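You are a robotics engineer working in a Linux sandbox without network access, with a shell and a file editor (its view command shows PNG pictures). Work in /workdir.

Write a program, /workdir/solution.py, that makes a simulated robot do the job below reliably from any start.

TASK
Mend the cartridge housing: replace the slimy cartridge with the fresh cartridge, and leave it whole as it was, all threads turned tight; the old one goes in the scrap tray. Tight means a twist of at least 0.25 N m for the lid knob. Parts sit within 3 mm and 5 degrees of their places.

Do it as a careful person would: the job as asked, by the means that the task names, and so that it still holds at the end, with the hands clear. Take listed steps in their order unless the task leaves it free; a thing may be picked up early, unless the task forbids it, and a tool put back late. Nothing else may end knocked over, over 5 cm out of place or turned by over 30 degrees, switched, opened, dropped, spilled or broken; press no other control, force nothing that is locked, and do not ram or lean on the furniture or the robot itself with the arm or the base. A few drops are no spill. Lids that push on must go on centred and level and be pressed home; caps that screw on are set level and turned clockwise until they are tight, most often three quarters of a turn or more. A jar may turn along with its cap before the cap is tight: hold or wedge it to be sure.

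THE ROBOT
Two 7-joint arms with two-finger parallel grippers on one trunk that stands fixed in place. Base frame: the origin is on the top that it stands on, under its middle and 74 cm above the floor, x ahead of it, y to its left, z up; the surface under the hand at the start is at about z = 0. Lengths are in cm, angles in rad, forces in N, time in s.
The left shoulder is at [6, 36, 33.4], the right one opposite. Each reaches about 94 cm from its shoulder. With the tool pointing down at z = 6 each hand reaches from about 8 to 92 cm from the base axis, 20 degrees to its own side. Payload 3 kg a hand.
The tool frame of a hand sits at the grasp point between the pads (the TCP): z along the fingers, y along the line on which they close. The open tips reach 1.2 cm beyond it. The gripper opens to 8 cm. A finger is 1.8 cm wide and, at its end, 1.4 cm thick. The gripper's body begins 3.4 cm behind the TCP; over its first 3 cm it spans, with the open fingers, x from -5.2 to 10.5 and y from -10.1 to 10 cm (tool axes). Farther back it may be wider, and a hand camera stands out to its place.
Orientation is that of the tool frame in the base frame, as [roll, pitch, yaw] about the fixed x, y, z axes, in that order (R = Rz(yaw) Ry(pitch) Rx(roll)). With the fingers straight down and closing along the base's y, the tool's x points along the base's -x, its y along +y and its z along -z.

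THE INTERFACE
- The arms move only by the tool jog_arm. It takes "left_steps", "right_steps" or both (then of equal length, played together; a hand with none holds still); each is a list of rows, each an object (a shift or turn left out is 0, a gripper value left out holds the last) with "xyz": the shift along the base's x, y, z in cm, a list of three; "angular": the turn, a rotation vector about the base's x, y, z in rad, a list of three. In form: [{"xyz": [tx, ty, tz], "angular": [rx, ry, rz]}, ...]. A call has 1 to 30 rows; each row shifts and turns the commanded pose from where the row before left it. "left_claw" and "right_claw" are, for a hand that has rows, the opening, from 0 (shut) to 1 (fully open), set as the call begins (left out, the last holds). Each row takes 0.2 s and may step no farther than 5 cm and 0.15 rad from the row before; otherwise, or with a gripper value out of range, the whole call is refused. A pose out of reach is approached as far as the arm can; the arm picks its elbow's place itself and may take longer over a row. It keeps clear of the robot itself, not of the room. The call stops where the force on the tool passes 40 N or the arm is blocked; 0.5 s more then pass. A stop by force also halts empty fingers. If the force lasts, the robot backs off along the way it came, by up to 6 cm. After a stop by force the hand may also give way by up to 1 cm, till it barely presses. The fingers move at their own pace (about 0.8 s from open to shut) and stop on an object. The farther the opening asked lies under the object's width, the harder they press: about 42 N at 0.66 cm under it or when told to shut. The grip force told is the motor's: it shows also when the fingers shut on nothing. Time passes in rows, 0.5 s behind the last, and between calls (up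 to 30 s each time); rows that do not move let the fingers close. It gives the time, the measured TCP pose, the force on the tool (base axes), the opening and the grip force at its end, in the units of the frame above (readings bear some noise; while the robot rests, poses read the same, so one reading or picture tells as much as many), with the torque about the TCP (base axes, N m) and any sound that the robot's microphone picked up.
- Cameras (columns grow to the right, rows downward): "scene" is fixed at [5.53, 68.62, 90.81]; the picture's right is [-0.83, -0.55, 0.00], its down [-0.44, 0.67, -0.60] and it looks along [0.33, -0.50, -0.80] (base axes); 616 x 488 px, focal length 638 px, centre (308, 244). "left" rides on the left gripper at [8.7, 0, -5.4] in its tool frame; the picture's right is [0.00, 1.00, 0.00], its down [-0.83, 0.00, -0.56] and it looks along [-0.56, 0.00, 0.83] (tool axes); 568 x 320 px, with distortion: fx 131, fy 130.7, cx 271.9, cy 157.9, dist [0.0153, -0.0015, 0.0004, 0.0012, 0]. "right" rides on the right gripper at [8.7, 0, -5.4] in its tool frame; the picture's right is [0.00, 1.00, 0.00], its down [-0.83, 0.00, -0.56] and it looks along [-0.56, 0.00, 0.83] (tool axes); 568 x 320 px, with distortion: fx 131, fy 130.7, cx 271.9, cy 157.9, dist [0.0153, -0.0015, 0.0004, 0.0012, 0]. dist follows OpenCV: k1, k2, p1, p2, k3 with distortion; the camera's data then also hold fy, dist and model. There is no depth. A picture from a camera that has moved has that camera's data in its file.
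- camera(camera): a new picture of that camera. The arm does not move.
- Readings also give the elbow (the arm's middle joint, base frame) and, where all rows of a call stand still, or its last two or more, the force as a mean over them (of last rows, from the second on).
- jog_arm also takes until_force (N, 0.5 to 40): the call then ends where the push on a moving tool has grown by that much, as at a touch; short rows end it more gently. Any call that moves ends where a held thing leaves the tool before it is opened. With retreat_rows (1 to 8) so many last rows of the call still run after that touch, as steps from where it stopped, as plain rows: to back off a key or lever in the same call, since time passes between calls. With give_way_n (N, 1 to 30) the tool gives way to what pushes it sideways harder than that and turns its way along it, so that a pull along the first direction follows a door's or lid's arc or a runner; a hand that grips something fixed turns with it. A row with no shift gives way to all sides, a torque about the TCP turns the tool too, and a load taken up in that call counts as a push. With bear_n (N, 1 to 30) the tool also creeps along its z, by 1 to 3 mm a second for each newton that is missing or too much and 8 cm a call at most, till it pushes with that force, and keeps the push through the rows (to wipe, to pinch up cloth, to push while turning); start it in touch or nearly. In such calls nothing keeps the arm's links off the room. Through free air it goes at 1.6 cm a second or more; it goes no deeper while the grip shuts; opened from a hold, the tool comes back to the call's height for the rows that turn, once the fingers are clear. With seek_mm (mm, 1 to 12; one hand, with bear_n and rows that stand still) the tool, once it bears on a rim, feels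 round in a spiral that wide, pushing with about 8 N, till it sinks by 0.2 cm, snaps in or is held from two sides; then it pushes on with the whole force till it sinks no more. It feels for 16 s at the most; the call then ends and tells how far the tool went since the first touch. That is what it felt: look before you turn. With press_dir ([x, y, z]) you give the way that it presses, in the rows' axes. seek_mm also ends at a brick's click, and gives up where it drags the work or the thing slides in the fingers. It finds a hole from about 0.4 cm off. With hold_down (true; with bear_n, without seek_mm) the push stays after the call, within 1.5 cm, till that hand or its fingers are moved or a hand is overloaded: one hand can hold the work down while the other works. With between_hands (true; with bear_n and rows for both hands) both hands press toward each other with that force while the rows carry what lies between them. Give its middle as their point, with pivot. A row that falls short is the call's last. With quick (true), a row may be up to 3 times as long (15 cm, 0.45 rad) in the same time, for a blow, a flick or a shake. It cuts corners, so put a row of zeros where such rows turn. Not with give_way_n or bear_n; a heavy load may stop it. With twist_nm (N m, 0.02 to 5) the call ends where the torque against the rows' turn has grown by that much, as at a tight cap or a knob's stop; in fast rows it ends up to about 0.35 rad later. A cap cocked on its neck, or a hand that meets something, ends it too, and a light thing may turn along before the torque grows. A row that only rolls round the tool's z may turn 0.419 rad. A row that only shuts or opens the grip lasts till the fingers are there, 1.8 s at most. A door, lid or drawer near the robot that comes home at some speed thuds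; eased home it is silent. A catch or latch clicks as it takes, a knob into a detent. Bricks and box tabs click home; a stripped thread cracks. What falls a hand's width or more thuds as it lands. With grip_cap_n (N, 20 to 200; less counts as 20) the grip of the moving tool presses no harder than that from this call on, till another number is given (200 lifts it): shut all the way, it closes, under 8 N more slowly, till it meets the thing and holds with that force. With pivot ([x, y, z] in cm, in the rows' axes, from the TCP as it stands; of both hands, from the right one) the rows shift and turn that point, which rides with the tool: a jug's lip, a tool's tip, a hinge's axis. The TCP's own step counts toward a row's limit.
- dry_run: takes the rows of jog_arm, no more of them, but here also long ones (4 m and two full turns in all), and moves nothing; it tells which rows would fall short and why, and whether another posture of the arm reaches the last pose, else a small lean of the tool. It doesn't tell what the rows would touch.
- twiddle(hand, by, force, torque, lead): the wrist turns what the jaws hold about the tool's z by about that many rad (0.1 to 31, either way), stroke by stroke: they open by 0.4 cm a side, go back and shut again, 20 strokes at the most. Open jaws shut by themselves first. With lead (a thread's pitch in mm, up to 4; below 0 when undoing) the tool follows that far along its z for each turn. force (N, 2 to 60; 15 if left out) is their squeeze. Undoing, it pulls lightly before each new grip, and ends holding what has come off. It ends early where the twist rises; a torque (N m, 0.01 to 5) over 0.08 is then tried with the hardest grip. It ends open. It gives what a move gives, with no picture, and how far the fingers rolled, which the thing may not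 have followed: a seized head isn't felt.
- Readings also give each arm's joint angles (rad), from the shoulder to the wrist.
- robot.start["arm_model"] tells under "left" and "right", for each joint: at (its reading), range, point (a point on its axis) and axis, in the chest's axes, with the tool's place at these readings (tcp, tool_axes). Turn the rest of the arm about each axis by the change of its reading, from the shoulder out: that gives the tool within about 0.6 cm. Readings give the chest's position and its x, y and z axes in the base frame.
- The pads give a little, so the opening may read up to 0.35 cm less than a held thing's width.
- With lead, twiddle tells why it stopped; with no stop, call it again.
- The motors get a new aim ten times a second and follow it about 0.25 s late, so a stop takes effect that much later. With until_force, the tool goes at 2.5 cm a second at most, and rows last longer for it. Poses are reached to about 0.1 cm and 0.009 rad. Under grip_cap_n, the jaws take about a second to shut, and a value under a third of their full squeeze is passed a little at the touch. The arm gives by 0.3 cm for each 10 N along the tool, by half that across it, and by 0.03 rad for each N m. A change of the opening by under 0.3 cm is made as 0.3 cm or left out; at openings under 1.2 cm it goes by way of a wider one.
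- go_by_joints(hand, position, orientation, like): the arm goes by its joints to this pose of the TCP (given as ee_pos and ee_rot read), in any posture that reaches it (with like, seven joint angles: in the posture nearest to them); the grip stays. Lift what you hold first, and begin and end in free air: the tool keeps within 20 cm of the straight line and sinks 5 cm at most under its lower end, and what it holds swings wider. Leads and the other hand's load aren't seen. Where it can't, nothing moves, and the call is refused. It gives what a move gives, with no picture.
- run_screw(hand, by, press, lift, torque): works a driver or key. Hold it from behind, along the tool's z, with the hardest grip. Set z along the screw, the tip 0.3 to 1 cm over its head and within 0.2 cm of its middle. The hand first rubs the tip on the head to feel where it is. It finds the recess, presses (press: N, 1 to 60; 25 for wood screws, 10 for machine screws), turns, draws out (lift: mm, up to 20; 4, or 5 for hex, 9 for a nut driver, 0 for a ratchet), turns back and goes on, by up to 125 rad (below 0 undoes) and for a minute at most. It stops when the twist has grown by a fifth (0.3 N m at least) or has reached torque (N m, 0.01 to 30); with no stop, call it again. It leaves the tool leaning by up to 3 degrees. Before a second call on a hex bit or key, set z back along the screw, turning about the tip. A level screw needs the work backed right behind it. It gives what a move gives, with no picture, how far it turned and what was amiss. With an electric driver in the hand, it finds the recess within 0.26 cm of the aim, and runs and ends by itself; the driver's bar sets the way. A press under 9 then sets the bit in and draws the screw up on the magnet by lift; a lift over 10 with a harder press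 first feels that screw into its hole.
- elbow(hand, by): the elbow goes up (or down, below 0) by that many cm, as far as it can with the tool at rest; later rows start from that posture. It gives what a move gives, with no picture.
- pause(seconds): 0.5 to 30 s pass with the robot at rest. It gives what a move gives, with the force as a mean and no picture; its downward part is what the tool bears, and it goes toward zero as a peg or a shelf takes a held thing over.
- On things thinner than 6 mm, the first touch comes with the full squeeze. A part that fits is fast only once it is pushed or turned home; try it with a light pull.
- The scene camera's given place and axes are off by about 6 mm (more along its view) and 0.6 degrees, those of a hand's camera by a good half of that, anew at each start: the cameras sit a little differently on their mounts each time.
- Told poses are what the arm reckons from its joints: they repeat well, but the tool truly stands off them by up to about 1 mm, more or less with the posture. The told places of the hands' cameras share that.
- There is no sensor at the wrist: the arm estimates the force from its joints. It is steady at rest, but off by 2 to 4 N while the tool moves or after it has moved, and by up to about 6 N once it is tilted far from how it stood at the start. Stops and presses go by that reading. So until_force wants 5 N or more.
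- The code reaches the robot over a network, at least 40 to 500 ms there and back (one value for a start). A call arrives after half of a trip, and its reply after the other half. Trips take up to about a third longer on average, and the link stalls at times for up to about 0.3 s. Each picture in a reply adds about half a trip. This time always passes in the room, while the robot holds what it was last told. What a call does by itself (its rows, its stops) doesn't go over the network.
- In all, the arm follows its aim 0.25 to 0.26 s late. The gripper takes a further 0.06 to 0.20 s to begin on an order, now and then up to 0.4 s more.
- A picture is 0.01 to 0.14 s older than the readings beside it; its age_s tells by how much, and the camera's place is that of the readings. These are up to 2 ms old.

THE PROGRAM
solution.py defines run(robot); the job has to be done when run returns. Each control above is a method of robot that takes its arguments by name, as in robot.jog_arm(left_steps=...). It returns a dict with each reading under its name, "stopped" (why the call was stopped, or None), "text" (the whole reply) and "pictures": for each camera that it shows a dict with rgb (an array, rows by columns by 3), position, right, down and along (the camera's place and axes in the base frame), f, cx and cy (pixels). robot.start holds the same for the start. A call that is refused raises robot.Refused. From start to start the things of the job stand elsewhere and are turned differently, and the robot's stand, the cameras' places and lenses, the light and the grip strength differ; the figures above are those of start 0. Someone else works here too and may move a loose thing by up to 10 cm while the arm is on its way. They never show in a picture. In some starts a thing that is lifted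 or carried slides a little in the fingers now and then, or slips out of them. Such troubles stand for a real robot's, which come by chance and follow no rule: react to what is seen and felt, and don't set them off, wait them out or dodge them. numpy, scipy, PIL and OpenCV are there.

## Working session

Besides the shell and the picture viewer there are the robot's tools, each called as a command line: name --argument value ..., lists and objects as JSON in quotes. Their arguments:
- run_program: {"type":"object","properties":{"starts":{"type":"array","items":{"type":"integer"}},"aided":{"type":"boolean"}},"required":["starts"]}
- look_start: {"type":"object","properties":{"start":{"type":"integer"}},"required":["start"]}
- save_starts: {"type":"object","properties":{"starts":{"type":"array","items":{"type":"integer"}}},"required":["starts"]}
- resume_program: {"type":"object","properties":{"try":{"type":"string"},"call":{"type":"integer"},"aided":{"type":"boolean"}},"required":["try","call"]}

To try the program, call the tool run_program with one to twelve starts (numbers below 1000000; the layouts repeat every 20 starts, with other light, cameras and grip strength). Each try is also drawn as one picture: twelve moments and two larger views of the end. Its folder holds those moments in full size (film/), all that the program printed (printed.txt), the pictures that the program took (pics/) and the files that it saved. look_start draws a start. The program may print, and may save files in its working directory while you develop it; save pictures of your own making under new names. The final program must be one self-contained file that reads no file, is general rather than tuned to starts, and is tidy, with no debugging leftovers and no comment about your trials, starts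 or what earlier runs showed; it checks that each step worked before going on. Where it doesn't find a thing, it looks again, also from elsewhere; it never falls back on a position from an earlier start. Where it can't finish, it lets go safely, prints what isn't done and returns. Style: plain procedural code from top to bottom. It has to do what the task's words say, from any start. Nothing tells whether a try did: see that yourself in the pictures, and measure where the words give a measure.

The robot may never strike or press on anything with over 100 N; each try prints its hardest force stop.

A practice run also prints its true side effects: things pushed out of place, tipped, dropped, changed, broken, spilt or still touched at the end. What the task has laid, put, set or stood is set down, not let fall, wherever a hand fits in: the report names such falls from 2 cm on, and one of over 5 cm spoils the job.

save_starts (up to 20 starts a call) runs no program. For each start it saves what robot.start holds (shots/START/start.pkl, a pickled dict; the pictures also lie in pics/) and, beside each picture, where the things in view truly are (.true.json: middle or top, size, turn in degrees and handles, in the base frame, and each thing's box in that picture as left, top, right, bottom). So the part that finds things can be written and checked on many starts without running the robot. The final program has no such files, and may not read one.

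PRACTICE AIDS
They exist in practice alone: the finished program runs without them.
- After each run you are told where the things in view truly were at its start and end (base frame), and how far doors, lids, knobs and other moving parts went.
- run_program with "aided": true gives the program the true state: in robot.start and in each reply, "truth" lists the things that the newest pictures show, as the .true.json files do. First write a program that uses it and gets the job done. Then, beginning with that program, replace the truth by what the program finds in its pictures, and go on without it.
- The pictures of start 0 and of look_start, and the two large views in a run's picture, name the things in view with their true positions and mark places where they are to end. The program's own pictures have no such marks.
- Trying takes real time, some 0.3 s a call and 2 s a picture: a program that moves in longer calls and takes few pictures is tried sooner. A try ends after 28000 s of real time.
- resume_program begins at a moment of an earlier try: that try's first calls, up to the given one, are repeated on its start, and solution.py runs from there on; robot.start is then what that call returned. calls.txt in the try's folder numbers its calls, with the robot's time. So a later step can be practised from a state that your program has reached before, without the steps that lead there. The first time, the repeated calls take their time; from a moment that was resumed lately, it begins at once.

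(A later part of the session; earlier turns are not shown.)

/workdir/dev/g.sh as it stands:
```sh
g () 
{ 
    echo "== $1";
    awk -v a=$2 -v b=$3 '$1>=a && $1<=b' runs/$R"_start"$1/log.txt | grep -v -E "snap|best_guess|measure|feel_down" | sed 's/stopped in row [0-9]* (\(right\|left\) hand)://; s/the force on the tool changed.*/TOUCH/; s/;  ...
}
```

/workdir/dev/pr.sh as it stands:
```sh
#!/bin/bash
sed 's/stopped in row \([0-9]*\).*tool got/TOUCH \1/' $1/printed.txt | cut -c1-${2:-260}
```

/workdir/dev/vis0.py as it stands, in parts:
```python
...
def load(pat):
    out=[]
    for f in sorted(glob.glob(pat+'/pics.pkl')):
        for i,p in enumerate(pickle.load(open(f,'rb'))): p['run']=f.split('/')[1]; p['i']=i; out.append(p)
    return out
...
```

```bash
cd /workdir; . dev/g.sh; R=033; g 1 300 410; g 17 325 380; g 14 310 480
```

```text
== 1
 304.5  shift -> False 
 304.5  > find  old cartridge None
 304.5   best_way  left  None -0.27 -> (([34.59, 6.42, 38.64],-0.27,0.71),([37.01, 5.82, 26.22],-0.26,0.71),([37.01, 5.82, 26.22],-0.26,0.71)) 
 307.0   best_way  left  None -0.27 -> (([36.98, 5.84, 26.16],-0.27,0.72),([23.68, 18.97, 22.7],-0.26,0.71),([23.68, 18.97, 19.72],-0.26,0.71)) 
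 312.7   best_way  left  None -0.26 -> (([23.67, 18.98, 19.73],-0.26,0.72),([25.18, 19.97, 19.72],-0.26,0.71),([25.18, 19.97, 19.72],-0.26,0.71)) 
 315.0  find -> False where [22.25, 20.75, 0.0] err [0.65, 3.75, 1.2] tilt 90
 315.0  > study  left old cartridge
 315.0   best_way  left  None -2.75 -> (([25.18, 19.89, 29.3],-0.26,0.72),([9.86, 19.8, 29.3],-2.09,0.71),([9.86, 19.8, 19.72],-2.09,0.71)) 
 320.9    ELBOW {'hand': 'left', 'by': 30} [-6.79, 52.89, 58.31] ([9.84, 19.74, 29.24],-2.10,0.71)
 327.1   best_way  left  None -1.55 -> (([9.9, 19.9, 29.3],-2.09,0.71),([22.25, 6.72, 29.3],-1.57,0.71),([22.25, 6.72, 19.72],-1.57,0.71)) 
 335.8   best_way  left  None -0.35 -> (([22.21, 6.74, 19.75],-1.57,0.72),([31.68, 28.84, 19.72],-0.26,0.71),([31.68, 28.84, 19.72],-0.26,0.71)) 
 340.2   lie_of (pic,pic,pic) old cartridge [22.25, 20.75, 0.0] -> ([19.51, 10.84, 4.82],[0.22, 0.98, -0.01],0.60) 
 340.2  study -> [0.22, 0.98, -0.01] foot [19.51, 10.84, 4.82] tilt 90 centre err [-0.72, -0.06, 0.18] true tilt 90
 340.2  free_spot left old cartridge -> [24.25, -21.25, 0.0] 
 340.2  > shift  left old cartridge [24.25, -21.25, 0.0] [0.22, 0.98, -0.01]
 340.2   > pick  left old cartridge [0.22, 0.98, -0.01]
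 340.2    > surround  left old cartridge [0.22, 0.98, -0.01]
 340.2      unreachable ([22.28, 23.1, 26.74],-1.79,-0.60)
 340.2      unreachable ([22.25, 23.0, 26.74],-1.79,-0.45)
 340.2      unreachable ([22.38, 23.06, 26.74],-2.05,-0.60)
   ...12
 340.2     best_way  left  old cartridge -0.27  -> None 
 358.8      ELBOW {'hand': 'left', 'by': 30} [-15.6, 45.01, 56.21] ([27.95, 61.99, 45.09],-0.00,-0.00)
 360.7    surround -> False at ([27.96, 61.98, 45.06],-0.00,-0.00) j56 [-0.091, 1.443] gap 7.98 F [-0.5, 0.7, 0.1]  
 362.4   pick -> False at ([28.02, 61.93, 50.11],-0.00,-0.00) j56 [-0.091, 1.555] gap 7.98 F [0.0, -0.2, -1.8]  
 362.4  shift -> False 
 362.4  > find  old cartridge None
 362.4   best_way  left  None -0.00 -> (([28.02, 61.93, 50.11],-0.00,-0.00),([22.43, 10.05, 20.32],-0.26,0.71),([22.43, 10.05, 19.72],-0.26,0.71)) 
 369.0   best_way  left  None -0.27 -> (([22.47, 10.02, 19.81],-0.27,0.72),([22.93, 13.97, 19.72],-0.26,0.71),([22.93, 13.97, 19.72],-0.26,0.71)) 
 371.6   best_way  left  None -0.26 -> (([22.88, 13.97, 19.68],-0.26,0.72),([23.68, 17.72, 19.72],-0.26,0.71),([23.68, 17.72, 19.72],-0.26,0.71)) 
 374.1  find -> False where [22.0, 20.25, 0.0] err [0.4, 3.25, 1.2] tilt 90
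 374.1  > study  left old cartridge
 374.1   best_way  left  None -2.78 -> (([23.7, 17.7, 29.3],-0.27,0.72),([9.61, 19.3, 29.3],-2.09,0.71),([9.61, 19.3, 19.72],-2.09,0.71)) 
 379.9    ELBOW {'hand': 'left', 'by': 30} [-17.09, 50.31, 51.59] ([9.64, 19.28, 29.26],-2.09,0.72)
 386.7   best_way  left  None -1.58 -> (([9.6, 19.24, 29.3],-2.10,0.72),([22.0, 6.22, 29.3],-1.57,0.71),([22.0, 6.22, 19.72],-1.57,0.71)) 
 395.2   best_way  left  None -0.38 -> (([22.0, 6.19, 19.73],-1.57,0.71),([31.43, 28.34, 19.72],-0.26,0.71),([31.43, 28.34, 19.72],-0.26,0.71)) 
 399.6   lie_of (pic,pic,pic) old cartridge [22.0, 20.25, 0.0] -> ([19.87, 10.84, 4.77],[0.21, 0.98, -0.0],0.63) 
 399.6  study -> [0.21, 0.98, -0.0] foot [19.87, 10.84, 4.77] tilt 90 centre err [-0.43, -0.05, 0.16] true tilt 90
 399.6  free_spot left old cartridge -> [24.25, -21.25, 0.0] 
 399.6  > shift  left old cartridge [24.25, -21.25, 0.0] [0.21, 0.98, -0.0]
 399.6   > pick  left old cartridge [0.21, 0.98, -0.0]
 399.6    > surround  left old cartridge [0.21, 0.98, -0.0]
 399.6      unreachable ([22.49, 23.14, 26.75],-1.78,-0.60)
 399.6      unreachable ([22.47, 23.03, 26.75],-1.78,-0.45)
 399.6      unreachable ([22.55, 23.01, 26.75],-2.04,-0.45)
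   ...12
 399.6     best_way  left  old cartridge -0.26  -> None 
== 17
 328.6   lie_of (pic,pic,pic) old cartridge [34.25, 21.5, 0.0] -> ([34.64, 20.64, 8.02],[-0.28, 0.9, -0.33],0.75) 
 328.6  study -> [-0.28, 0.9, -0.33] foot [34.64, 20.64, 8.02] tilt 109 centre err [0.01, -0.12, -0.25] true tilt 109
 328.6  free_spot left old cartridge -> [39.25, 54.5, 0.0] 
 328.6  > shift  left old cartridge [39.25, 54.5, 0.0] [-0.28, 0.9, -0.33]
 328.6   > pick  left old cartridge [-0.28, 0.9, -0.33]
 328.6    > surround  left old cartridge [-0.28, 0.9, -0.33]
 328.6      unreachable ([31.27, 32.13, 26.0],-1.54,-0.75)
 328.6      unreachable ([31.13, 32.11, 26.0],-1.27,-0.75)
 328.6      unreachable ([31.01, 32.05, 26.0],-1.01,-0.75)
 328.6     best_way  left  old cartridge 0.53  -> None 
 344.7    surround -> False at ([27.99, 62.0, 44.96],-0.01,-0.00) j56 [-0.297, 1.482] gap 8.01 F [0.5, 0.1, 1.8]  thud
 346.3   pick -> False at ([28.02, 61.9, 49.94],-0.01,-0.00) j56 [-0.269, 1.597] gap 8.01 F [0.3, -1.6, 1.1]  thud
 346.3  shift -> False 
 346.3  > find  old cartridge None
 346.3   best_way  left  None -0.01 -> (([28.02, 61.9, 49.94],-0.01,-0.00),([37.67, 20.64, 29.72],0.00,0.71),([37.67, 20.64, 29.72],0.00,0.71)) 
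 350.7   best_way  left  None 0.00 -> (([37.72, 20.63, 29.78],0.00,0.72),([37.53, 21.25, 19.72],0.00,0.71),([37.53, 21.25, 19.72],0.00,0.71)) 
 353.1   best_way  left  None -0.00 -> (([37.48, 21.25, 19.78],-0.00,0.71),([37.53, 21.5, 19.72],0.00,0.71),([37.53, 21.5, 19.72],0.00,0.71)) 
 355.0  find -> False where [34.5, 21.25, 0.0] err [1.6, -5.15, 1.4] tilt 109
 355.0  > study  left old cartridge
 355.0    unreachable ([22.29, 23.54, 19.72],-2.36,0.71)
 355.0    unreachable ([23.3, 26.62, 19.72],-2.62,0.71)
 355.0   best_way  left  None -2.48 -> (([37.56, 21.58, 19.69],0.01,0.71),([22.11, 20.3, 19.72],-2.09,0.71),([22.11, 20.3, 19.72],-2.09,0.71)) 
 360.9   best_way  left  None -1.28 -> (([22.16, 20.35, 22.7],-2.09,0.72),([34.5, 7.22, 22.7],-1.57,0.71),([34.5, 7.22, 19.72],-1.57,0.71)) 
 366.0   best_way  left  None -0.08 -> (([34.46, 7.26, 22.7],-1.57,0.71),([35.45, 33.64, 22.7],0.52,0.71),([35.45, 33.64, 19.72],0.52,0.71)) 
 373.8   lie_of (pic,pic,pic) old cartridge [34.5, 21.25, 0.0] -> ([34.55, 20.49, 8.22],[-0.28, 0.89, -0.36],0.72) 
 373.8  study -> [-0.28, 0.89, -0.36] foot [34.55, 20.49, 8.22] tilt 111 centre err [-0.11, -0.35, -0.23] true tilt 109
 373.8  free_spot left old cartridge -> [39.25, 54.5, 0.0] 
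 373.8  > shift  left old cartridge [39.25, 54.5, 0.0] [-0.28, 0.89, -0.36]
 373.8   > pick  left old cartridge [-0.28, 0.89, -0.36]
 373.8    > surround  left old cartridge [-0.28, 0.89, -0.36]
 373.8      unreachable ([31.1, 31.82, 25.84],-1.53,-0.75)
 373.8      unreachable ([30.97, 31.8, 25.84],-1.26,-0.75)
 373.8      unreachable ([30.84, 31.74, 25.84],-1.00,-0.75)
 373.8     best_way  left  old cartridge 0.52  -> None 
== 14
 311.9   lie_of (pic,pic,pic) old cartridge [30.25, 22.75, 0.0] -> ([26.75, 15.46, 4.76],[0.46, 0.89, -0.0],0.54) 
 311.9  study -> [0.46, 0.89, -0.0] foot [26.75, 15.46, 4.76] tilt 90 centre err [-0.0, 0.02, -0.24] true tilt 90
 311.9  free_spot left old cartridge -> [43.0, 12.75, 0.0] 
 311.9  > shift  left old cartridge [43.0, 12.75, 0.0] [0.46, 0.89, -0.0]
 311.9   > pick  left old cartridge [0.46, 0.89, -0.0]
 311.9    > surround  left old cartridge [0.46, 0.89, -0.0]
 311.9     best_way  left  old cartridge 0.26  -> (([34.26, 34.42, 20.26],0.26,0.71),([32.52, 26.75, 20.26],-2.04,-0.75),([32.52, 26.75, 4.75],-2.04,-0.75),([32.52, 26.75, 26.75],-2.04,-0.75)) 
 332.7     move  left (([34.26, 34.42, 20.26],0.26,0.71),([32.52, 26.75, 20.26],-2.04,-0.75)) -> False at ([32.59, 26.68, 20.32],4.24,-0.75) j56 [0.949, 1.452] gap 7.24 F [2.1, -1.2, -0.1]  
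 332.7    surround -> False at ([32.59, 26.68, 20.32],4.24,-0.75) j56 [0.949, 1.452] gap 7.24 F [2.1, -1.2, -0.1]  
 334.2   pick -> False at ([32.77, 27.1, 25.33],4.24,-0.75) j56 [0.894, 1.62] gap 7.24 F [0.4, -0.7, 0.9]  
 334.2  shift -> False 
 334.2  > find  old cartridge None
 334.2    unreachable ([29.78, 15.46, 19.72],0.00,0.71)
 334.2    unreachable ([29.68, 16.24, 19.72],0.26,0.71)
 334.2    unreachable ([29.68, 14.68, 19.72],-0.26,0.71)
   ...38
 334.2   best_way  left  None 4.24 -> None 
 342.9    ELBOW {'hand': 'left', 'by': 30} [4.23, 68.59, 35.1] ([30.05, 47.27, 37.99],1.78,-0.32)
 343.8   move  left (([32.77, 27.1, 28.19],4.24,-0.75),([28.0, 62.0, 45.0],0.00,0.00)) -> False at ([30.05, 47.27, 37.99],1.78,-0.32) j56 [-0.981, 2.41] gap 8.0 F [1.3, -0.6, -1.6]  
 344.9    ELBOW {'hand': 'left', 'by': 30} [4.41, 68.4, 36.79] ([30.02, 47.21, 40.03],1.78,-0.32)
 350.8   best_way  left  None 0.01 -> (([28.0, 61.99, 45.0],0.01,0.00),([29.78, 15.46, 28.19],0.00,0.71),([29.78, 15.46, 19.72],0.00,0.71)) 
 364.6    ELBOW {'hand': 'left', 'by': 30} [-13.2, 38.19, 59.69] ([28.0, 62.02, 45.0],-0.00,-0.00)
 365.9   best_way  right  None 0.00 -> (([27.95, -62.02, 45.06],0.00,-0.01),([48.32, -24.0, 45.94],0.00,0.35),([48.32, -24.0, 45.94],0.00,0.35)) 
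 369.9   best_way  right  None 0.00 -> (([48.37, -24.04, 45.91],0.00,0.35),([46.32, 8.0, 45.94],0.00,0.35),([46.32, 8.0, 45.94],0.00,0.35)) 
 379.3    ELBOW {'hand': 'right', 'by': 30} [-13.2, -38.1, 59.69] ([27.89, -62.01, 44.89],0.00,0.01)
 380.6   best_way  left  None -0.00 -> (([28.0, 62.02, 45.04],-0.00,-0.00),([32.28, 23.0, 28.19],0.00,0.71),([32.28, 23.0, 19.72],0.00,0.71)) 
 389.1   best_way  left  None -0.00 -> (([32.27, 23.04, 19.71],-0.00,0.71),([33.28, 22.25, 19.72],0.00,0.71),([33.28, 22.25, 19.72],0.00,0.71)) 
 391.0   best_way  left  None -0.00 -> (([33.29, 22.23, 19.7],-0.00,0.72),([33.28, 22.25, 19.72],0.00,0.71),([33.28, 22.25, 19.72],0.00,0.71)) 
 392.9  find -> False where [30.0, 22.5, 0.0] err [0.4, 1.5, 1.7] tilt 90
 392.9  > study  left old cartridge
 392.9    unreachable ([18.8, 27.87, 19.72],-2.62,0.71)
 392.9    unreachable ([17.79, 24.79, 19.72],-2.36,0.71)
 392.9   best_way  left  None -2.51 -> (([33.29, 22.24, 19.69],0.01,0.72),([17.61, 21.55, 19.72],-2.09,0.71),([17.61, 21.55, 19.72],-2.09,0.71)) 
 399.3   best_way  left  None -1.31 -> (([17.71, 21.67, 19.68],-2.09,0.72),([33.63, 8.95, 19.72],-1.31,0.71),([33.63, 8.95, 19.72],-1.31,0.71)) 
 402.6   best_way  left  None -0.11 -> (([33.58, 8.88, 19.65],-1.31,0.71),([34.12, 34.22, 19.72],0.26,0.71),([34.12, 34.22, 19.72],0.26,0.71)) 
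 407.3   lie_of (pic,pic,pic) old cartridge [30.0, 22.5, 0.0] -> ([26.75, 15.39, 4.75],[0.46, 0.89, -0.0],0.55) 
 407.3  study -> [0.46, 0.89, -0.0] foot [26.75, 15.39, 4.75] tilt 90 centre err [-0.0, -0.04, -0.25] true tilt 90
 407.3  free_spot left old cartridge -> [43.0, 12.75, 0.0] 
 407.3  > shift  left old cartridge [43.0, 12.75, 0.0] [0.46, 0.89, -0.0]
 407.3   > pick  left old cartridge [0.46, 0.89, -0.0]
 407.3    > surround  left old cartridge [0.46, 0.89, -0.0]
 407.3     best_way  left  old cartridge 0.27  -> (([34.22, 34.25, 20.25],0.27,0.71),([32.71, 26.67, 20.25],0.84,0.90),([32.71, 26.67, 4.75],0.84,0.90),([32.71, 26.67, 26.75],0.84,0.90)) 
 427.9       ELBOW {'hand': 'left', 'by': 30} [22.91, 21.8, 57.51] ([32.67, 26.67, 4.74],0.84,0.90)
 430.3    surround -> True at ([32.33, 26.29, 4.75],0.83,0.89) j56 [0.932, 1.159] gap 7.1 F [1.5, -1.0, -1.1]  
 433.4   pick -> True at ([32.35, 26.31, 4.74],0.84,0.89) j56 [0.932, 1.161] gap 4.41 F [0.8, -2.4, 0.4]  
 433.4   > set_down  left old cartridge [43.0, 12.75, 0.0] 0.68
 433.4    best_way  left  old cartridge 0.84 -> (([32.35, 26.31, 40.95],0.84,0.89),([43.17, 13.08, 40.95],1.10,-0.60),([43.17, 13.08, 12.48],1.10,-0.60)) 
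 440.1    move  left (([32.35, 26.31, 40.95],0.84,0.89),([43.17, 13.08, 40.95],1.10,-0.60)) 3.00 -> False at ([43.12, 12.94, 41.06],-5.19,-0.59) j56 [-0.457, 1.381] gap 4.17 F [0.5, -1.5, -3.3]  
 440.1   set_down -> False at ([43.12, 12.94, 41.06],-5.19,-0.59) j56 [-0.457, 1.381] gap 4.17 F [0.5, -1.5, -3.3]  
 440.1   free_spot left old cartridge -> [41.75, 49.0, 0.0] 
 440.1   > set_down  left old cartridge [41.75, 49.0, 0.0] 0.68
 440.1     unreachable ([41.44, 48.8, 12.48],-2.57,-0.60)
 440.1     unreachable ([41.4, 48.89, 12.48],-2.83,-0.60)
 440.1     unreachable ([41.5, 48.73, 12.48],-2.31,-0.60)
   ...20
 440.1    best_way  left  old cartridge -5.19 -> None 
 440.1   set_down -> False at ([43.12, 12.94, 41.06],-5.19,-0.59) j56 [-0.457, 1.381] gap 4.17 F [0.5, -1.5, -3.3]  
 440.1   free_spot left old cartridge -> [41.0, 29.75, 0.0] 
 440.1   > set_down  left old cartridge [41.0, 29.75, 0.0] 0.68
 440.1     unreachable ([40.83, 29.42, 12.48],-2.05,-0.60)
 440.1     unreachable ([40.98, 30.12, 12.48],1.62,-0.60)
 440.1     unreachable ([41.08, 30.11, 12.48],1.35,-0.60)
   ...20
 440.1    best_way  left  old cartridge -5.19 -> None 
 440.1   set_down -> False at ([43.12, 12.94, 41.06],-5.19,-0.59) j56 [-0.457, 1.381] gap 4.17 F [0.5, -1.5, -3.3]  
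 440.1   free_spot left old cartridge -> [33.0, -32.0, 0.0] 
 440.1   > set_down  left old cartridge [33.0, -32.0, 0.0] 0.68
 440.1     unreachable ([32.67, -31.83, 12.48],-3.62,-0.60)
 440.1     unreachable ([32.64, -31.92, 12.48],-3.36,-0.60)
 440.1     unreachable ([32.73, -31.75, 12.48],-3.88,-0.60)
   ...20
 440.1    best_way  left  old cartridge -5.19 -> None 
 440.1   set_down -> False at ([43.12, 12.94, 41.06],-5.19,-0.59) j56 [-0.457, 1.381] gap 4.17 F [0.5, -1.5, -3.3]  
 455.0  move  left (([43.12, 12.94, 1.0],-5.19,-0.59)) 1.00 -> False at ([43.07, 12.96, 14.08],-5.19,-0.60) j56 [-0.134, 0.67] gap 4.17 F [0.7, -0.2, 0.9]  TOUCH
 456.0  move  left (([43.12, 12.94, 1.0],-5.19,-0.59)) 1.00 -> False at ([43.1, 12.96, 13.99],-5.19,-0.60) j56 [-0.131, 0.67] gap 4.17 F [0.9, -1.8, -0.7]  TOUCH
 459.7  ELBOW {'hand': 'left', 'by': 30} [-0.42, 17.21, 59.3] ([42.86, 12.62, 19.09],-5.19,-0.60)
 467.4  ELBOW {'hand': 'left', 'by': 30} [18.1, 5.7, 33.91] ([36.43, 34.24, 36.55],-2.97,-0.35)
 468.2 move  left (([42.87, 12.64, 29.98],-5.19,-0.60),([28.0, 62.0, 45.0],0.00,0.00)) -> False at ([36.43, 34.23, 36.55],-2.96,-0.35) j56 [0.817, 2.36] gap 7.97 F [-0.8, -0.8, -0.2]  
 469.4  ELBOW {'hand': 'left', 'by': 30} [18.91, 6.1, 36.2] ([36.41, 34.22, 40.02],-2.96,-0.35)
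```

```bash
cd /workdir; . dev/g.sh; R=033; g 0 345 510; g 8 368 480; g 11 385 530
```

```text
== 0
 349.0   lie_of (pic,pic,pic) old cartridge [42.75, 45.25, 0.0] -> ([43.12, 46.07, 7.69],[-0.36, -0.88, -0.3],0.71) 
 349.0  study -> [-0.36, -0.88, -0.3] foot [43.12, 46.07, 7.69] tilt 107 centre err [0.15, 0.05, -0.37] true tilt 109
 349.0  free_spot left old cartridge -> [37.5, 59.0, 0.0] 
 349.0  > shift  left old cartridge [37.5, 59.0, 0.0] [-0.36, -0.88, -0.3]
 349.0   > pick  left old cartridge [-0.36, -0.88, -0.3]
 349.0    > surround  left old cartridge [-0.36, -0.88, -0.3]
 349.0     best_way  left  old cartridge 1.04  -> (([37.3, 56.5, 23.19],1.04,0.72),([38.64, 34.82, 23.19],1.44,-0.75),([38.64, 34.82, 4.08],1.44,-0.75),([38.64, 34.82, 26.08],1.44,-0.75)) 
 365.7      ELBOW {'hand': 'left', 'by': 30} [-4.1, 23.29, 61.8] ([38.68, 34.74, 23.22],-4.84,-0.75)
 366.8     move  left (([37.3, 56.5, 23.19],1.04,0.72),([38.64, 34.82, 23.19],1.44,-0.75)) -> False at ([38.67, 34.73, 23.21],-4.84,-0.75) j56 [-0.456, 0.895] gap 7.2 F [0.7, 0.2, 0.3]  thud
 366.8    surround -> False at ([38.67, 34.73, 23.21],-4.84,-0.75) j56 [-0.456, 0.895] gap 7.2 F [0.7, 0.2, 0.3]  thud
 368.4     ELBOW {'hand': 'left', 'by': 30} [-6.8, 25.6, 61.61] ([38.67, 34.23, 28.2],-4.85,-0.75)
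 369.5   pick -> False at ([38.68, 34.24, 28.19],-4.85,-0.75) j56 [-0.494, 1.075] gap 7.2 F [0.3, 1.4, 1.0]  thud
 369.5  shift -> False 
 369.5  > find  old cartridge None
 369.5    unreachable ([43.12, 43.04, 29.72],-1.57,0.71)
 369.5    unreachable ([43.91, 43.15, 29.72],-1.31,0.71)
 369.5    unreachable ([44.64, 43.45, 29.72],-1.05,0.71)
   ...38
 369.5   best_way  left  None -4.85 -> None 
 380.4    ELBOW {'hand': 'left', 'by': 30} [30.91, 14.9, 33.89] ([33.25, 48.16, 36.6],-2.45,-0.38)
 381.3   move  left (([38.68, 34.24, 28.19],-4.85,-0.75),([28.0, 62.0, 45.0],0.00,0.00)) -> False at ([33.25, 48.15, 36.6],-2.45,-0.38) j56 [0.787, 2.384] gap 8.0 F [3.3, -0.7, -1.7]  thud
 382.5    ELBOW {'hand': 'left', 'by': 30} [31.41, 15.62, 36.11] ([33.19, 48.21, 39.98],-2.45,-0.38)
 388.0   best_way  left  None 0.00 -> (([28.03, 62.01, 45.01],0.00,-0.00),([46.15, 46.07, 30.0],0.00,0.71),([46.15, 46.07, 29.72],0.00,0.71)) 
 391.5   best_way  left  None 0.00 -> (([46.09, 46.04, 30.0],0.00,0.71),([46.03, 45.5, 30.0],0.00,0.71),([46.03, 45.5, 29.72],0.00,0.71)) 
 393.6   best_way  left  None 0.00 -> (([46.02, 45.51, 30.0],0.00,0.71),([46.03, 45.5, 30.0],0.00,0.71),([46.03, 45.5, 29.72],0.00,0.71)) 
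 395.8  find -> False where [43.0, 45.5, 0.0] err [2.3, 5.0, 1.1] tilt 109
 395.8  > study  left old cartridge
 395.8   best_way  left  None -1.75 -> (([46.02, 45.51, 30.0],0.00,0.71),([32.75, 38.49, 30.0],-1.57,0.71),([32.75, 38.49, 19.72],-1.57,0.71)) 
 405.8   best_way  left  None -0.55 -> (([32.69, 38.46, 30.0],-1.57,0.72),([43.0, 31.47, 30.0],-1.57,0.71),([43.0, 31.47, 19.72],-1.57,0.71)) 
 414.0   best_way  left  None 0.65 -> (([43.03, 31.6, 30.0],-1.57,0.72),([37.63, 56.7, 30.0],1.05,0.71),([37.63, 56.7, 19.72],1.05,0.71)) 
 426.2   lie_of (pic,pic,pic) old cartridge [43.0, 45.5, 0.0] -> ([42.96, 46.19, 8.01],[-0.36, -0.87, -0.34],0.71) 
 426.2  study -> [-0.36, -0.87, -0.34] foot [42.96, 46.19, 8.01] tilt 110 centre err [0.04, 0.24, -0.3] true tilt 109
 426.2  free_spot left old cartridge -> [37.5, 59.0, 0.0] 
 426.2  > shift  left old cartridge [37.5, 59.0, 0.0] [-0.36, -0.87, -0.34]
 426.2   > pick  left old cartridge [-0.36, -0.87, -0.34]
 426.2    > surround  left old cartridge [-0.36, -0.87, -0.34]
 426.2     best_way  left  old cartridge 1.05  -> (([37.65, 56.72, 29.07],1.05,0.71),([38.58, 35.07, 29.07],-1.70,0.75),([38.58, 35.07, 3.92],-1.70,0.75),([38.58, 35.07, 25.92],-1.70,0.75)) 
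 456.8    surround -> True at ([38.67, 35.42, 3.92],-1.70,0.75) j56 [-1.251, 0.756] gap 7.2 F [0.7, 0.4, 0.0]  thud
 460.4   pick -> True at ([38.65, 35.43, 3.95],-1.70,0.75) j56 [-1.255, 0.754] gap 3.98 F [0.5, 0.0, 0.8]  thud
 460.4   > set_down  left old cartridge [37.5, 59.0, 0.0] 1.18
 460.4    best_way  left  old cartridge -1.70 -> (([38.65, 35.43, 40.95],-1.70,0.75),([37.09, 55.9, 40.95],-1.70,-0.60),([37.09, 55.9, 12.78],-1.70,-0.60)) 
 466.0  shift -> False 
 466.0  > find  old cartridge None
 466.0   best_way  left  None -1.70 -> (([38.57, 34.9, 21.86],-1.70,0.75),([38.62, 32.43, 19.72],-1.57,0.71),([38.62, 32.43, 19.72],-1.57,0.71)) 
 468.2   best_way  left  None -1.57 -> (([38.63, 32.45, 30.0],-1.57,0.72),([43.5, 42.47, 30.0],-1.57,0.71),([43.5, 42.47, 29.72],-1.57,0.71)) 
 471.3   best_way  left  None -1.57 -> (([43.48, 42.54, 30.0],-1.57,0.71),([42.75, 40.72, 30.0],-1.57,0.71),([42.75, 40.72, 29.72],-1.57,0.71)) 
 474.8  find -> False where [42.75, 44.0, 0.0] err [4.35, 3.6, 1.3] tilt 106
 474.8  > study  left old cartridge
 474.8   best_way  left  None -1.79 -> (([42.77, 40.68, 30.0],-1.57,0.71),([32.5, 36.99, 30.0],-1.57,0.71),([32.5, 36.99, 19.72],-1.57,0.71)) 
 482.6   best_way  left  None -0.59 -> (([32.37, 36.98, 30.0],-1.57,0.72),([42.75, 29.97, 30.0],-1.57,0.71),([42.75, 29.97, 19.72],-1.57,0.71)) 
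 490.7   best_way  left  None 0.61 -> (([42.73, 30.03, 30.0],-1.57,0.72),([37.38, 55.2, 30.0],1.05,0.71),([37.38, 55.2, 19.72],1.05,0.71)) 
 503.0   lie_of (pic,pic,pic) old cartridge [42.75, 44.0, 0.0] -> ([43.26, 44.16, 7.03],[-0.77, -0.6, -0.23],0.67) 
 503.0  study -> [-0.77, -0.6, -0.23] foot [43.26, 44.16, 7.03] tilt 103 centre err [0.05, 0.04, -0.39] true tilt 106
 503.0  free_spot left old cartridge -> [36.5, 58.75, 0.0] 
 503.0  > shift  left old cartridge [36.5, 58.75, 0.0] [-0.77, -0.6, -0.23]
 503.0   > pick  left old cartridge [-0.77, -0.6, -0.23]
 503.0    > surround  left old cartridge [-0.77, -0.6, -0.23]
 503.0      unreachable ([33.59, 36.5, 26.26],0.92,-0.75)
 503.0      unreachable ([33.5, 36.59, 26.26],0.66,-0.75)
 503.0      unreachable ([33.58, 36.66, 26.26],0.66,-0.60)
   ...18
 503.0     best_way  left  old cartridge 1.05  -> None 
== 8
 369.7   lie_of (pic,pic,pic) old cartridge [11.0, 7.75, 0.0] -> ([3.08, 10.38, 4.76],[0.95, -0.32, -0.0],0.84) 
 369.7  study -> [0.95, -0.32, -0.0] foot [3.08, 10.38, 4.76] tilt 90 centre err [0.1, 0.08, 0.15] true tilt 90
 369.7  free_spot left old cartridge -> [53.5, 10.75, 0.0] 
 369.7  > shift  left old cartridge [53.5, 10.75, 0.0] [0.95, -0.32, -0.0]
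 369.7   > pick  left old cartridge [0.95, -0.32, -0.0]
 369.7    > surround  left old cartridge [0.95, -0.32, -0.0]
 369.7     best_way  left  old cartridge -0.52  -> (([22.19, 13.11, 22.7],-0.52,0.72),([14.79, 6.42, 22.7],-0.33,0.30),([14.79, 6.42, 4.75],-0.33,0.30),([14.79, 6.42, 26.75],-0.33,0.30)) 
 384.7      ELBOW {'hand': 'left', 'by': 30} [-11.11, 35.0, 61.21] ([14.82, 6.37, 22.68],-0.33,0.30)
 396.3    surround -> True at ([14.6, 6.44, 4.79],-0.32,0.30) j56 [0.436, 0.375] gap 7.1 F [-0.1, 2.4, 1.2]  thud
 399.5   pick -> True at ([14.56, 6.47, 4.76],-0.32,0.29) j56 [0.447, 0.367] gap 4.19 F [0.6, 1.7, 1.8]  thud
 399.5   > set_down  left old cartridge [53.5, 10.75, 0.0] 1.28
 399.5    best_way  left  old cartridge -0.32 -> (([14.56, 6.47, 39.13],-0.32,0.29),([50.79, 8.36, 39.13],-2.42,-0.60),([50.79, 8.36, 12.44],-2.42,-0.60)) 
 408.9    move  left (([14.56, 6.47, 39.13],-0.32,0.29),([50.79, 8.36, 39.13],-2.42,-0.60)) 3.00 -> False at ([50.92, 8.34, 39.1],3.87,-0.60) j56 [0.564, 1.557] gap 4.16 F [-0.5, 2.2, -0.8]  thud
 408.9   set_down -> False at ([50.92, 8.34, 39.1],3.87,-0.60) j56 [0.564, 1.557] gap 4.16 F [-0.5, 2.2, -0.8]  thud
 408.9   free_spot left old cartridge -> [31.25, -27.0, 0.0] 
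 408.9   > set_down  left old cartridge [31.25, -27.0, 0.0] 1.28
 408.9     unreachable ([27.71, -27.72, 12.44],-2.94,-0.60)
 408.9     unreachable ([28.01, -28.61, 12.44],-2.68,-0.60)
 408.9     unreachable ([27.64, -26.78, 12.44],-3.20,-0.60)
   ...20
 408.9    best_way  left  old cartridge 3.87 -> None 
 408.9   set_down -> False at ([50.92, 8.34, 39.1],3.87,-0.60) j56 [0.564, 1.557] gap 4.16 F [-0.5, 2.2, -0.8]  thud
 408.9   free_spot left old cartridge -> [28.5, 65.75, 0.0] 
 408.9   > set_down  left old cartridge [28.5, 65.75, 0.0] 1.28
 408.9     unreachable ([30.11, 62.51, 12.44],-1.11,-0.60)
 408.9     unreachable ([29.22, 62.21, 12.44],-1.37,-0.60)
 408.9     unreachable ([28.28, 62.14, 12.44],-1.63,-0.60)
   ...7
 408.9    best_way  left  old cartridge 3.87 -> (([50.92, 8.34, 41.1],3.87,-0.60),([25.49, 67.75, 41.1],2.56,-0.60),([25.49, 67.75, 12.44],2.56,-0.60)) 
 424.8     ELBOW {'hand': 'left', 'by': 30} [-7.1, 63.9, 44.09] ([25.39, 67.83, 41.05],2.55,-0.60)
 438.0       ELBOW {'hand': 'left', 'by': 30} [-11.42, 62.99, 39.19] ([25.45, 67.77, 14.33],2.55,-0.60)
 442.9      move  left (([25.49, 67.75, 11.44],2.56,-0.60)) 0.25 -> False at ([25.47, 67.8, 12.89],2.55,-0.60) j56 [-1.237, 1.147] gap 4.16 F [-2.6, 2.5, 1.9]  TOUCH
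 444.2      move  left (([25.49, 67.75, 11.44],2.56,-0.60)) 0.25 -> False at ([25.43, 67.79, 12.89],2.55,-0.60) j56 [-1.239, 1.145] gap 4.16 F [-1.5, 2.7, 2.0]  TOUCH
 444.2    lower  left ([25.49, 67.75, 12.44],2.56,-0.60) -> 0.45 at ([25.43, 67.79, 12.89],2.55,-0.60) j56 [-1.239, 1.145] gap 4.16 F [-1.5, 2.7, 2.0]  TOUCH
 444.2   set_down -> True at ([25.43, 67.79, 12.89],2.55,-0.60) j56 [-1.239, 1.145] gap 4.16 F [-1.5, 2.7, 2.0]  TOUCH
 448.4    ELBOW {'hand': 'left', 'by': 30} [-4.6, 52.11, 59.8] ([25.79, 67.55, 17.93],2.55,-0.60)
 449.5  shift -> False 
 449.5  > find  old cartridge None
 449.5    unreachable ([28.5, 68.78, 19.72],1.57,0.71)
 449.5    unreachable ([27.72, 68.68, 19.72],1.83,0.71)
 449.5    unreachable ([29.28, 68.68, 19.72],1.31,0.71)
   ...40
 449.5   best_way  left  None 2.55 -> None 
 465.6    ELBOW {'hand': 'left', 'by': 30} [-12.1, 62.9, 37.29] ([25.94, 67.19, 18.98],2.47,-0.57)
 466.9   move  left (([25.79, 67.55, 17.93],2.55,-0.60),([28.0, 62.0, 45.0],0.00,0.00)) -> False at ([25.94, 67.2, 18.98],2.47,-0.58) j56 [-1.532, 1.96] gap 7.99 F [-0.9, 3.0, 0.9]  thud
 470.0    ELBOW {'hand': 'left', 'by': 30} [-3.98, 66.7, 38.2] ([25.92, 67.11, 39.99],2.47,-0.58)
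 476.3   best_way  left  None -0.00 -> (([27.95, 62.02, 44.98],-0.00,-0.00),([30.01, 68.37, 19.72],1.05,0.71),([30.01, 68.37, 19.72],1.05,0.71)) 
== 11
 387.6   lie_of (pic,pic,pic) old cartridge [11.5, 20.25, 0.0] -> ([1.34, 21.6, 4.75],[0.99, -0.14, 0.0],0.71) 
 387.6  study -> [0.99, -0.14, 0.0] foot [1.34, 21.6, 4.75] tilt 90 centre err [0.13, -0.0, 0.15] true tilt 90
 387.6  free_spot left old cartridge -> [38.75, 55.0, 0.0] 
 387.6  > shift  left old cartridge [38.75, 55.0, 0.0] [0.99, -0.14, 0.0]
 387.6   > pick  left old cartridge [0.99, -0.14, 0.0]
 387.6    > surround  left old cartridge [0.99, -0.14, 0.0]
 387.6      unreachable ([13.78, 19.79, 26.76],-3.29,-0.60)
 387.6     best_way  left  old cartridge -0.78  -> (([23.72, 22.48, 26.62],-0.78,0.71),([13.99, 19.76, 26.62],-0.14,0.90),([13.99, 19.76, 4.76],-0.14,0.90),([13.99, 19.76, 26.76],-0.14,0.90)) 
 414.3    surround -> True at ([13.48, 19.83, 4.77],-0.15,0.90) j56 [0.483, 0.899] gap 7.18 F [0.4, -2.3, -2.7]  
 417.8   pick -> True at ([13.5, 19.83, 4.75],-0.15,0.90) j56 [0.483, 0.899] gap 4.18 F [0.7, -2.5, -2.8]  
 417.8   > set_down  left old cartridge [38.75, 55.0, 0.0] 0.67
 417.8    best_way  left  old cartridge -0.15 -> (([13.5, 19.83, 40.95],-0.15,0.90),([38.79, 54.69, 40.95],-1.45,-0.60),([38.79, 54.69, 12.44],-1.45,-0.60)) 
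 427.0     ELBOW {'hand': 'left', 'by': 30} [-8.81, 61.91, 46.69] ([38.78, 54.59, 40.88],4.83,-0.61)
 429.4    move  left (([13.5, 19.83, 40.95],-0.15,0.90),([38.79, 54.69, 40.95],-1.45,-0.60)) 3.00 -> False at ([38.75, 54.55, 40.9],4.83,-0.61) j56 [0.314, 1.555] gap 4.18 F [0.5, 2.0, -1.7]  
 429.4   set_down -> False at ([38.75, 54.55, 40.9],4.83,-0.61) j56 [0.314, 1.555] gap 4.18 F [0.5, 2.0, -1.7]  
 429.4   free_spot left old cartridge -> [50.0, -10.0, 0.0] 
 429.4   > set_down  left old cartridge [50.0, -10.0, 0.0] 0.67
 429.4     unreachable ([50.19, -9.76, 12.44],0.90,-0.60)
 429.4     unreachable ([49.69, -10.04, 12.44],-3.03,-0.60)
 429.4     unreachable ([50.25, -9.81, 12.44],0.64,-0.60)
   ...20
 429.4    best_way  left  old cartridge 4.83 -> None 
 429.4   set_down -> False at ([38.75, 54.55, 40.9],4.83,-0.61) j56 [0.314, 1.555] gap 4.18 F [0.5, 2.0, -1.7]  
 429.4   free_spot left old cartridge -> [27.0, 55.5, 0.0] 
 429.4   > set_down  left old cartridge [27.0, 55.5, 0.0] 0.67
 429.4     unreachable ([27.11, 55.21, 12.44],-1.19,-0.60)
 429.4     unreachable ([27.04, 55.19, 12.44],-1.46,-0.60)
 429.4     unreachable ([26.95, 55.19, 12.44],-1.72,-0.60)
   ...5
 429.4    best_way  left  old cartridge 4.83 -> (([38.75, 54.55, 42.9],4.83,-0.61),([26.76, 55.69, 42.9],2.47,-0.60),([26.76, 55.69, 12.44],2.47,-0.60)) 
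 445.2     ELBOW {'hand': 'left', 'by': 30} [-9.5, 54.91, 55.01] ([26.69, 55.65, 42.9],2.47,-0.60)
 459.9       ELBOW {'hand': 'left', 'by': 30} [-7.09, 63.2, 45.8] ([26.61, 55.71, 14.46],2.47,-0.60)
 466.1    lower  left ([26.76, 55.69, 12.44],2.47,-0.60) -> -0.94 at ([26.8, 55.69, 11.5],2.47,-0.60) j56 [-0.948, 0.899] gap 4.18 F [0.0, 0.8, -1.9]  
 466.1   set_down -> True at ([26.8, 55.69, 11.5],2.47,-0.60) j56 [-0.948, 0.899] gap 4.18 F [0.0, 0.8, -1.9]  
 470.3  shift -> False 
 470.3  > find  old cartridge None
 470.3    unreachable ([27.0, 58.53, 19.72],1.57,0.71)
 470.3    unreachable ([27.78, 58.43, 19.72],1.31,0.71)
 470.3    unreachable ([26.22, 58.43, 19.72],1.83,0.71)
   ...40
 470.3   best_way  left  None 2.47 -> None 
 487.2    ELBOW {'hand': 'left', 'by': 30} [-11.21, 63.19, 39.07] ([27.25, 56.2, 20.26],2.17,-0.53)
 488.4   move  left (([27.09, 55.37, 17.0],2.47,-0.60),([28.0, 62.0, 45.0],0.00,0.00)) -> False at ([27.22, 56.21, 20.27],2.18,-0.53) j56 [-1.447, 2.046] gap 7.98 F [0.1, 2.2, 0.7]  
 490.9    ELBOW {'hand': 'left', 'by': 30} [-4.91, 65.5, 42.29] ([27.18, 56.16, 39.99],2.18,-0.53)
 497.4   best_way  left  None -0.01 -> (([28.01, 62.05, 45.05],-0.01,0.00),([30.03, 55.5, 19.72],0.00,0.71),([30.03, 55.5, 19.72],0.00,0.71)) 
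 501.2   best_way  left  None 0.00 -> (([29.96, 55.48, 19.65],0.00,0.71),([31.53, 54.5, 19.72],0.00,0.71),([31.53, 54.5, 19.72],0.00,0.71)) 
 504.3   best_way  left  None 0.00 -> (([31.59, 54.42, 19.67],0.00,0.71),([31.28, 54.75, 19.72],0.00,0.71),([31.28, 54.75, 19.72],0.00,0.71)) 
 507.4  find -> False where [28.5, 54.75, 0.0] err [3.4, -2.35, 1.2] tilt 90
 507.4  > study  left old cartridge
 507.4    unreachable ([20.41, 45.32, 19.72],-1.31,0.71)
 507.4   best_way  left  None -1.31 -> (([31.26, 54.76, 19.78],-0.00,0.71),([23.13, 43.55, 19.72],-1.05,0.71),([23.13, 43.55, 19.72],-1.05,0.71)) 
 513.0    ELBOW {'hand': 'left', 'by': 30} [-1.89, 63.9, 48.49] ([23.23, 43.64, 19.68],-1.04,0.72)
 514.1   best_way  left  None -0.11 -> (([23.21, 43.65, 19.68],-1.04,0.72),([35.51, 66.9, 19.72],1.05,0.71),([35.51, 66.9, 19.72],1.05,0.71)) 
 520.9    ELBOW {'hand': 'left', 'by': 30} [-0.51, 63.61, 49.71] ([35.6, 66.9, 19.65],1.05,0.71)
 523.0   best_way  left  None 1.09 -> (([35.62, 66.82, 19.67],1.04,0.72),([23.13, 65.95, 19.72],1.05,0.71),([23.13, 65.95, 19.72],1.05,0.71)) 
 526.6   lie_of (pic,pic,pic) old cartridge [28.5, 54.75, 0.0] -> ([20.2, 60.84, 4.75],[0.8, -0.6, 0.0],0.85) 
 526.6  study -> [0.8, -0.6, 0.0] foot [20.2, 60.84, 4.75] tilt 90 centre err [0.08, -0.04, 0.16] true tilt 90
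 526.6  free_spot left old cartridge -> [27.0, 55.5, 0.0] 
 526.6  > shift  left old cartridge [27.0, 55.5, 0.0] [0.8, -0.6, 0.0]
 526.6   > pick  left old cartridge [0.8, -0.6, 0.0]
 526.6    > surround  left old cartridge [0.8, -0.6, 0.0]
 526.6     best_way  left  old cartridge 1.05  -> (([23.1, 65.94, 20.25],1.05,0.72),([30.13, 53.31, 20.25],2.49,-0.45),([30.13, 53.31, 4.76],2.49,-0.45),([30.13, 53.31, 26.76],2.49,-0.45)) 
```

```bash
cd /workdir; awk '$2>=425 && $2<=445' runs/033_start14/calls.txt; awk '$2>=305 && $2<=335' runs/033_start14/calls.txt; python3 - <<'EOF'
import pickle,glob
f=sorted(glob.glob('/workdir/shots/*/start.pkl'))[0]
s=pickle.load(open(f,'rb'))
for h in('left','right'):
    m=s['arm_model'][h]
    print(h, m if not isinstance(m,dict) else {k:v for k,v in m.items()})
EOF
ls dev
```

```text
194 427.9 s jog_arm
195 429.2 s elbow
196 430.3 s jog_arm
197 433.4 s jog_arm
198 433.5 s dry_run
199 440.1 s jog_arm
200 440.2 s dry_run
201 440.3 s dry_run
202 440.3 s dry_run
203 440.4 s dry_run
204 440.4 s dry_run
205 440.5 s dry_run
206 440.5 s dry_run
207 440.6 s dry_run
208 440.6 s dry_run
209 440.7 s dry_run
210 440.7 s dry_run
211 440.8 s dry_run
212 440.8 s dry_run
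213 440.9 s dry_run
214 440.9 s dry_run
215 440.9 s dry_run
216 441.0 s dry_run
217 441.1 s dry_run
218 441.1 s dry_run
219 441.1 s dry_run
220 441.3 s dry_run
221 441.4 s dry_run
222 441.4 s dry_run
223 441.5 s dry_run
224 441.5 s dry_run
225 441.6 s dry_run
226 441.6 s dry_run
227 441.7 s dry_run
228 441.7 s dry_run
229 441.8 s dry_run
230 441.8 s dry_run
231 441.9 s dry_run
232 441.9 s dry_run
233 442.0 s dry_run
234 442.0 s dry_run
235 442.1 s dry_run
236 442.1 s dry_run
237 442.2 s dry_run
238 442.2 s dry_run
239 442.3 s dry_run
240 442.4 s dry_run
241 442.5 s dry_run
242 442.5 s dry_run
243 442.6 s dry_run
244 442.6 s dry_run
245 442.7 s dry_run
246 442.7 s dry_run
247 442.8 s dry_run
248 442.8 s dry_run
249 442.9 s dry_run
250 442.9 s dry_run
251 443.0 s dry_run
252 443.0 s dry_run
253 443.1 s dry_run
254 443.1 s dry_run
255 443.2 s dry_run
256 443.2 s dry_run
257 443.3 s dry_run
258 443.3 s dry_run
259 443.4 s dry_run
105 307.2 s jog_arm
106 307.3 s camera
107 307.5 s dry_run
108 311.9 s jog_arm
109 311.9 s camera
110 324.4 s dry_run
111 332.7 s jog_arm
112 334.2 s jog_arm
113 334.5 s dry_run
114 334.5 s dry_run
115 334.6 s dry_run
116 334.6 s dry_run
117 334.7 s dry_run
118 334.7 s dry_run
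119 334.8 s dry_run
120 334.8 s dry_run
121 334.9 s dry_run
122 334.9 s dry_run
123 335.0 s dry_run
124 335.0 s dry_run
left {'at': [0.03194, -0.61907, -0.07575, 2.40873, -0.04485, 1.35054, -0.0192], 'range': [[-2.86234, 2.86234], [-1.72788, 1.72788], [-2.86234, 2.86234], [0.10472, 3.03687], [-2.86234, 2.86234], [-0.57596, 3.12414], [-3.64774, 2.07694]], 'point': [[6.0, 36.0, 0.0], [6.0, 36.0, 0.0], [-12.33, 36.59, 25.74], [-5.61, 37.0, 30.51], [33.65, 38.15, 30.17], [33.65, 38.15, 30.17], [42.45, 38.32, 19.47]], 'axis': [[0.0, 0.0, -1.0], [0.032, 0.9995, 0.0], [0.5799, -0.0185, -0.8145], [-0.0297, 0.9986, -0.0439], [-0.9757, -0.0194, 0.2183], [-0.0199, 0.9998, -0.0001], [-0.0002, 0.0001, 1.0]], 'slides': [False, False, False, False, False, False, False], 'tcp': [42.45, 38.32, 9.47], 'tool_axes': [[-1.0, -0.0007, -0.0002], [-0.0007, 1.0, -0.0001], [0.0002, -0.0001, -1.0]]}
right {'at': [0.52918, 0.20089, 0.07505, 1.61129, -0.01536, 1.32889, 0.6065], 'range': [[-2.86234, 2.86234], [-1.72788, 1.72788], [-2.86234, 2.86234], [0.10472, 3.03687], [-2.86234, 2.86234], [-0.57596, 3.12414], [-3.64774, 2.07694]], 'point': [[6.0, -36.0, 0.0], [6.0, -36.0, 0.0], [11.44, -32.82, 30.97], [18.09, -28.21, 29.33], [50.42, -5.94, 28.18], [50.42, -5.94, 28.18], [57.66, -0.92, 17.49]], 'axis': [[0.0, 0.0, 1.0], [-0.5049, 0.8632, 0.0], [0.1722, 0.1007, 0.9799], [-0.5669, 0.8237, 0.015], [0.7979, 0.5535, -0.2385], [-0.57, 0.8217, 0.0], [0.0009, 0.0007, -1.0]], 'slides': [False, False, False, False, False, False, False], 'tcp': [57.67, -0.91, 7.49], 'tool_axes': [[-1.0, 0.0, -0.0009], [0.0, 1.0, 0.0007], [0.0009, 0.0007, -1.0]]}
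a1.py
a2.py
drops.py
e1.py
e10.py
e11.py
e12.py
e2.py
e3.py
e4.py
e5.py
e6.py
e7.py
e8.py
e9.py
f.sh
g.sh
lib.py
main.py
main_v1.py
main_v2.py
main_v3.py
mont.py
motion.py
off.py
pm.py
pr.sh
vis0.py
wrap.py
```

```bash
cd /workdir; for r in runs/02[0-9]_* runs/03[0-3]_*; do if [ -f $r/printed.txt ]; then grep -H -E "holds False" $r/printed.txt | sed 's#runs/##; s#/printed.txt##' | cut -c1-140; fi; done; ls -d runs/02[0-9]_* runs/03[0-3]_* | wc -l
```

```text
020_start0:t364 set_down lid failed, holds False, at [42.57, -15.76, 26.31]
020_start0:t1568 set_down knob failed, holds False, at [31.77, -2.94, 23.23]
020_start10:t159 set_down knob failed, holds False, at [36.78, -7.72, 23.4]
020_start10:t218 set_down lid failed, holds False, at [49.97, -9.9, 26.36]
020_start16:t221 set_down lid failed, holds False, at [52.52, -13.25, 17.87]
020_start16:t270 set_down old cartridge failed, holds False, at [20.0, -0.08, 25.06]
020_start17:t163 set_down knob failed, holds False, at [48.23, -12.01, 15.37]
023_start8:t364 set_down fresh cartridge failed, holds False, at [17.6, -20.54, 27.34], 28.4 from the housing
025_start2:t288 set_down knob failed, holds False, at [52.77, -10.56, 14.82], 20.6 from the housing
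025_start2:t426 set_down lid failed, holds False, at [47.27, -31.5, 26.3], 34.0 from the housing
030_start0:t599 set_down knob failed, holds False, at [40.4, -7.88, 23.44], 18.6 from the housing
030_start0:t709 set_down knob failed, holds False, at [39.67, -7.94, 20.53], 18.5 from the housing
030_start0:t811 set_down knob failed, holds False, at [36.32, -11.4, 20.49], 21.4 from the housing
030_start0:t907 set_down knob failed, holds False, at [33.6, -8.6, 13.85], 18.6 from the housing
030_start16:t405 set_down lid failed, holds False, at [42.96, -23.75, 26.13], 33.0 from the housing
030_start2:t299 set_down old cartridge failed, holds False, at [35.0, -0.05, 23.57], 0.1 from the housing
032_start10:t230 set_down lid failed, holds False, at [25.02, -4.97, 26.39], 0.0 from the housing
032_start10:t414 set_down lid failed, holds False, at [43.79, -40.27, 15.2], 40.0 from the housing
032_start16:t243 set_down lid failed, holds False, at [43.25, -28.27, 19.6], 36.6 from the housing
032_start18:t191 set_down knob failed, holds False, at [26.77, -6.7, 23.56], 2.4 from the housing
032_start2:t230 set_down lid failed, holds False, at [35.06, -0.02, 26.24], 0.1 from the housing
032_start2:t258 set_down lid failed, holds False, at [55.26, -11.26, 11.53], 23.1 from the housing
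032_start2:t368 set_down fresh cartridge failed, holds False, at [31.79, -18.84, 33.69], 19.1 from the housing
032_start6:t195 set_down knob failed, holds False, at [36.76, -13.55, 6.72], 22.0 from the housing
032_start6:t272 set_down knob failed, holds False, at [32.86, -14.62, 14.51], 21.1 from the housing
033_start0:t242 set_down lid failed, holds False, at [52.47, -5.04, 11.03], 23.1 from the housing
033_start0:t462 set_down old cartridge failed, holds False, at [38.62, 35.46, 16.88], 25.7 from the housing
033_start11:t894 set_down old cartridge failed, holds False, at [29.92, 53.44, 13.45], 53.6 from the housing
033_start17:t184 set_down knob failed, holds False, at [42.75, -15.77, 16.77], 22.1 from the housing
80
```

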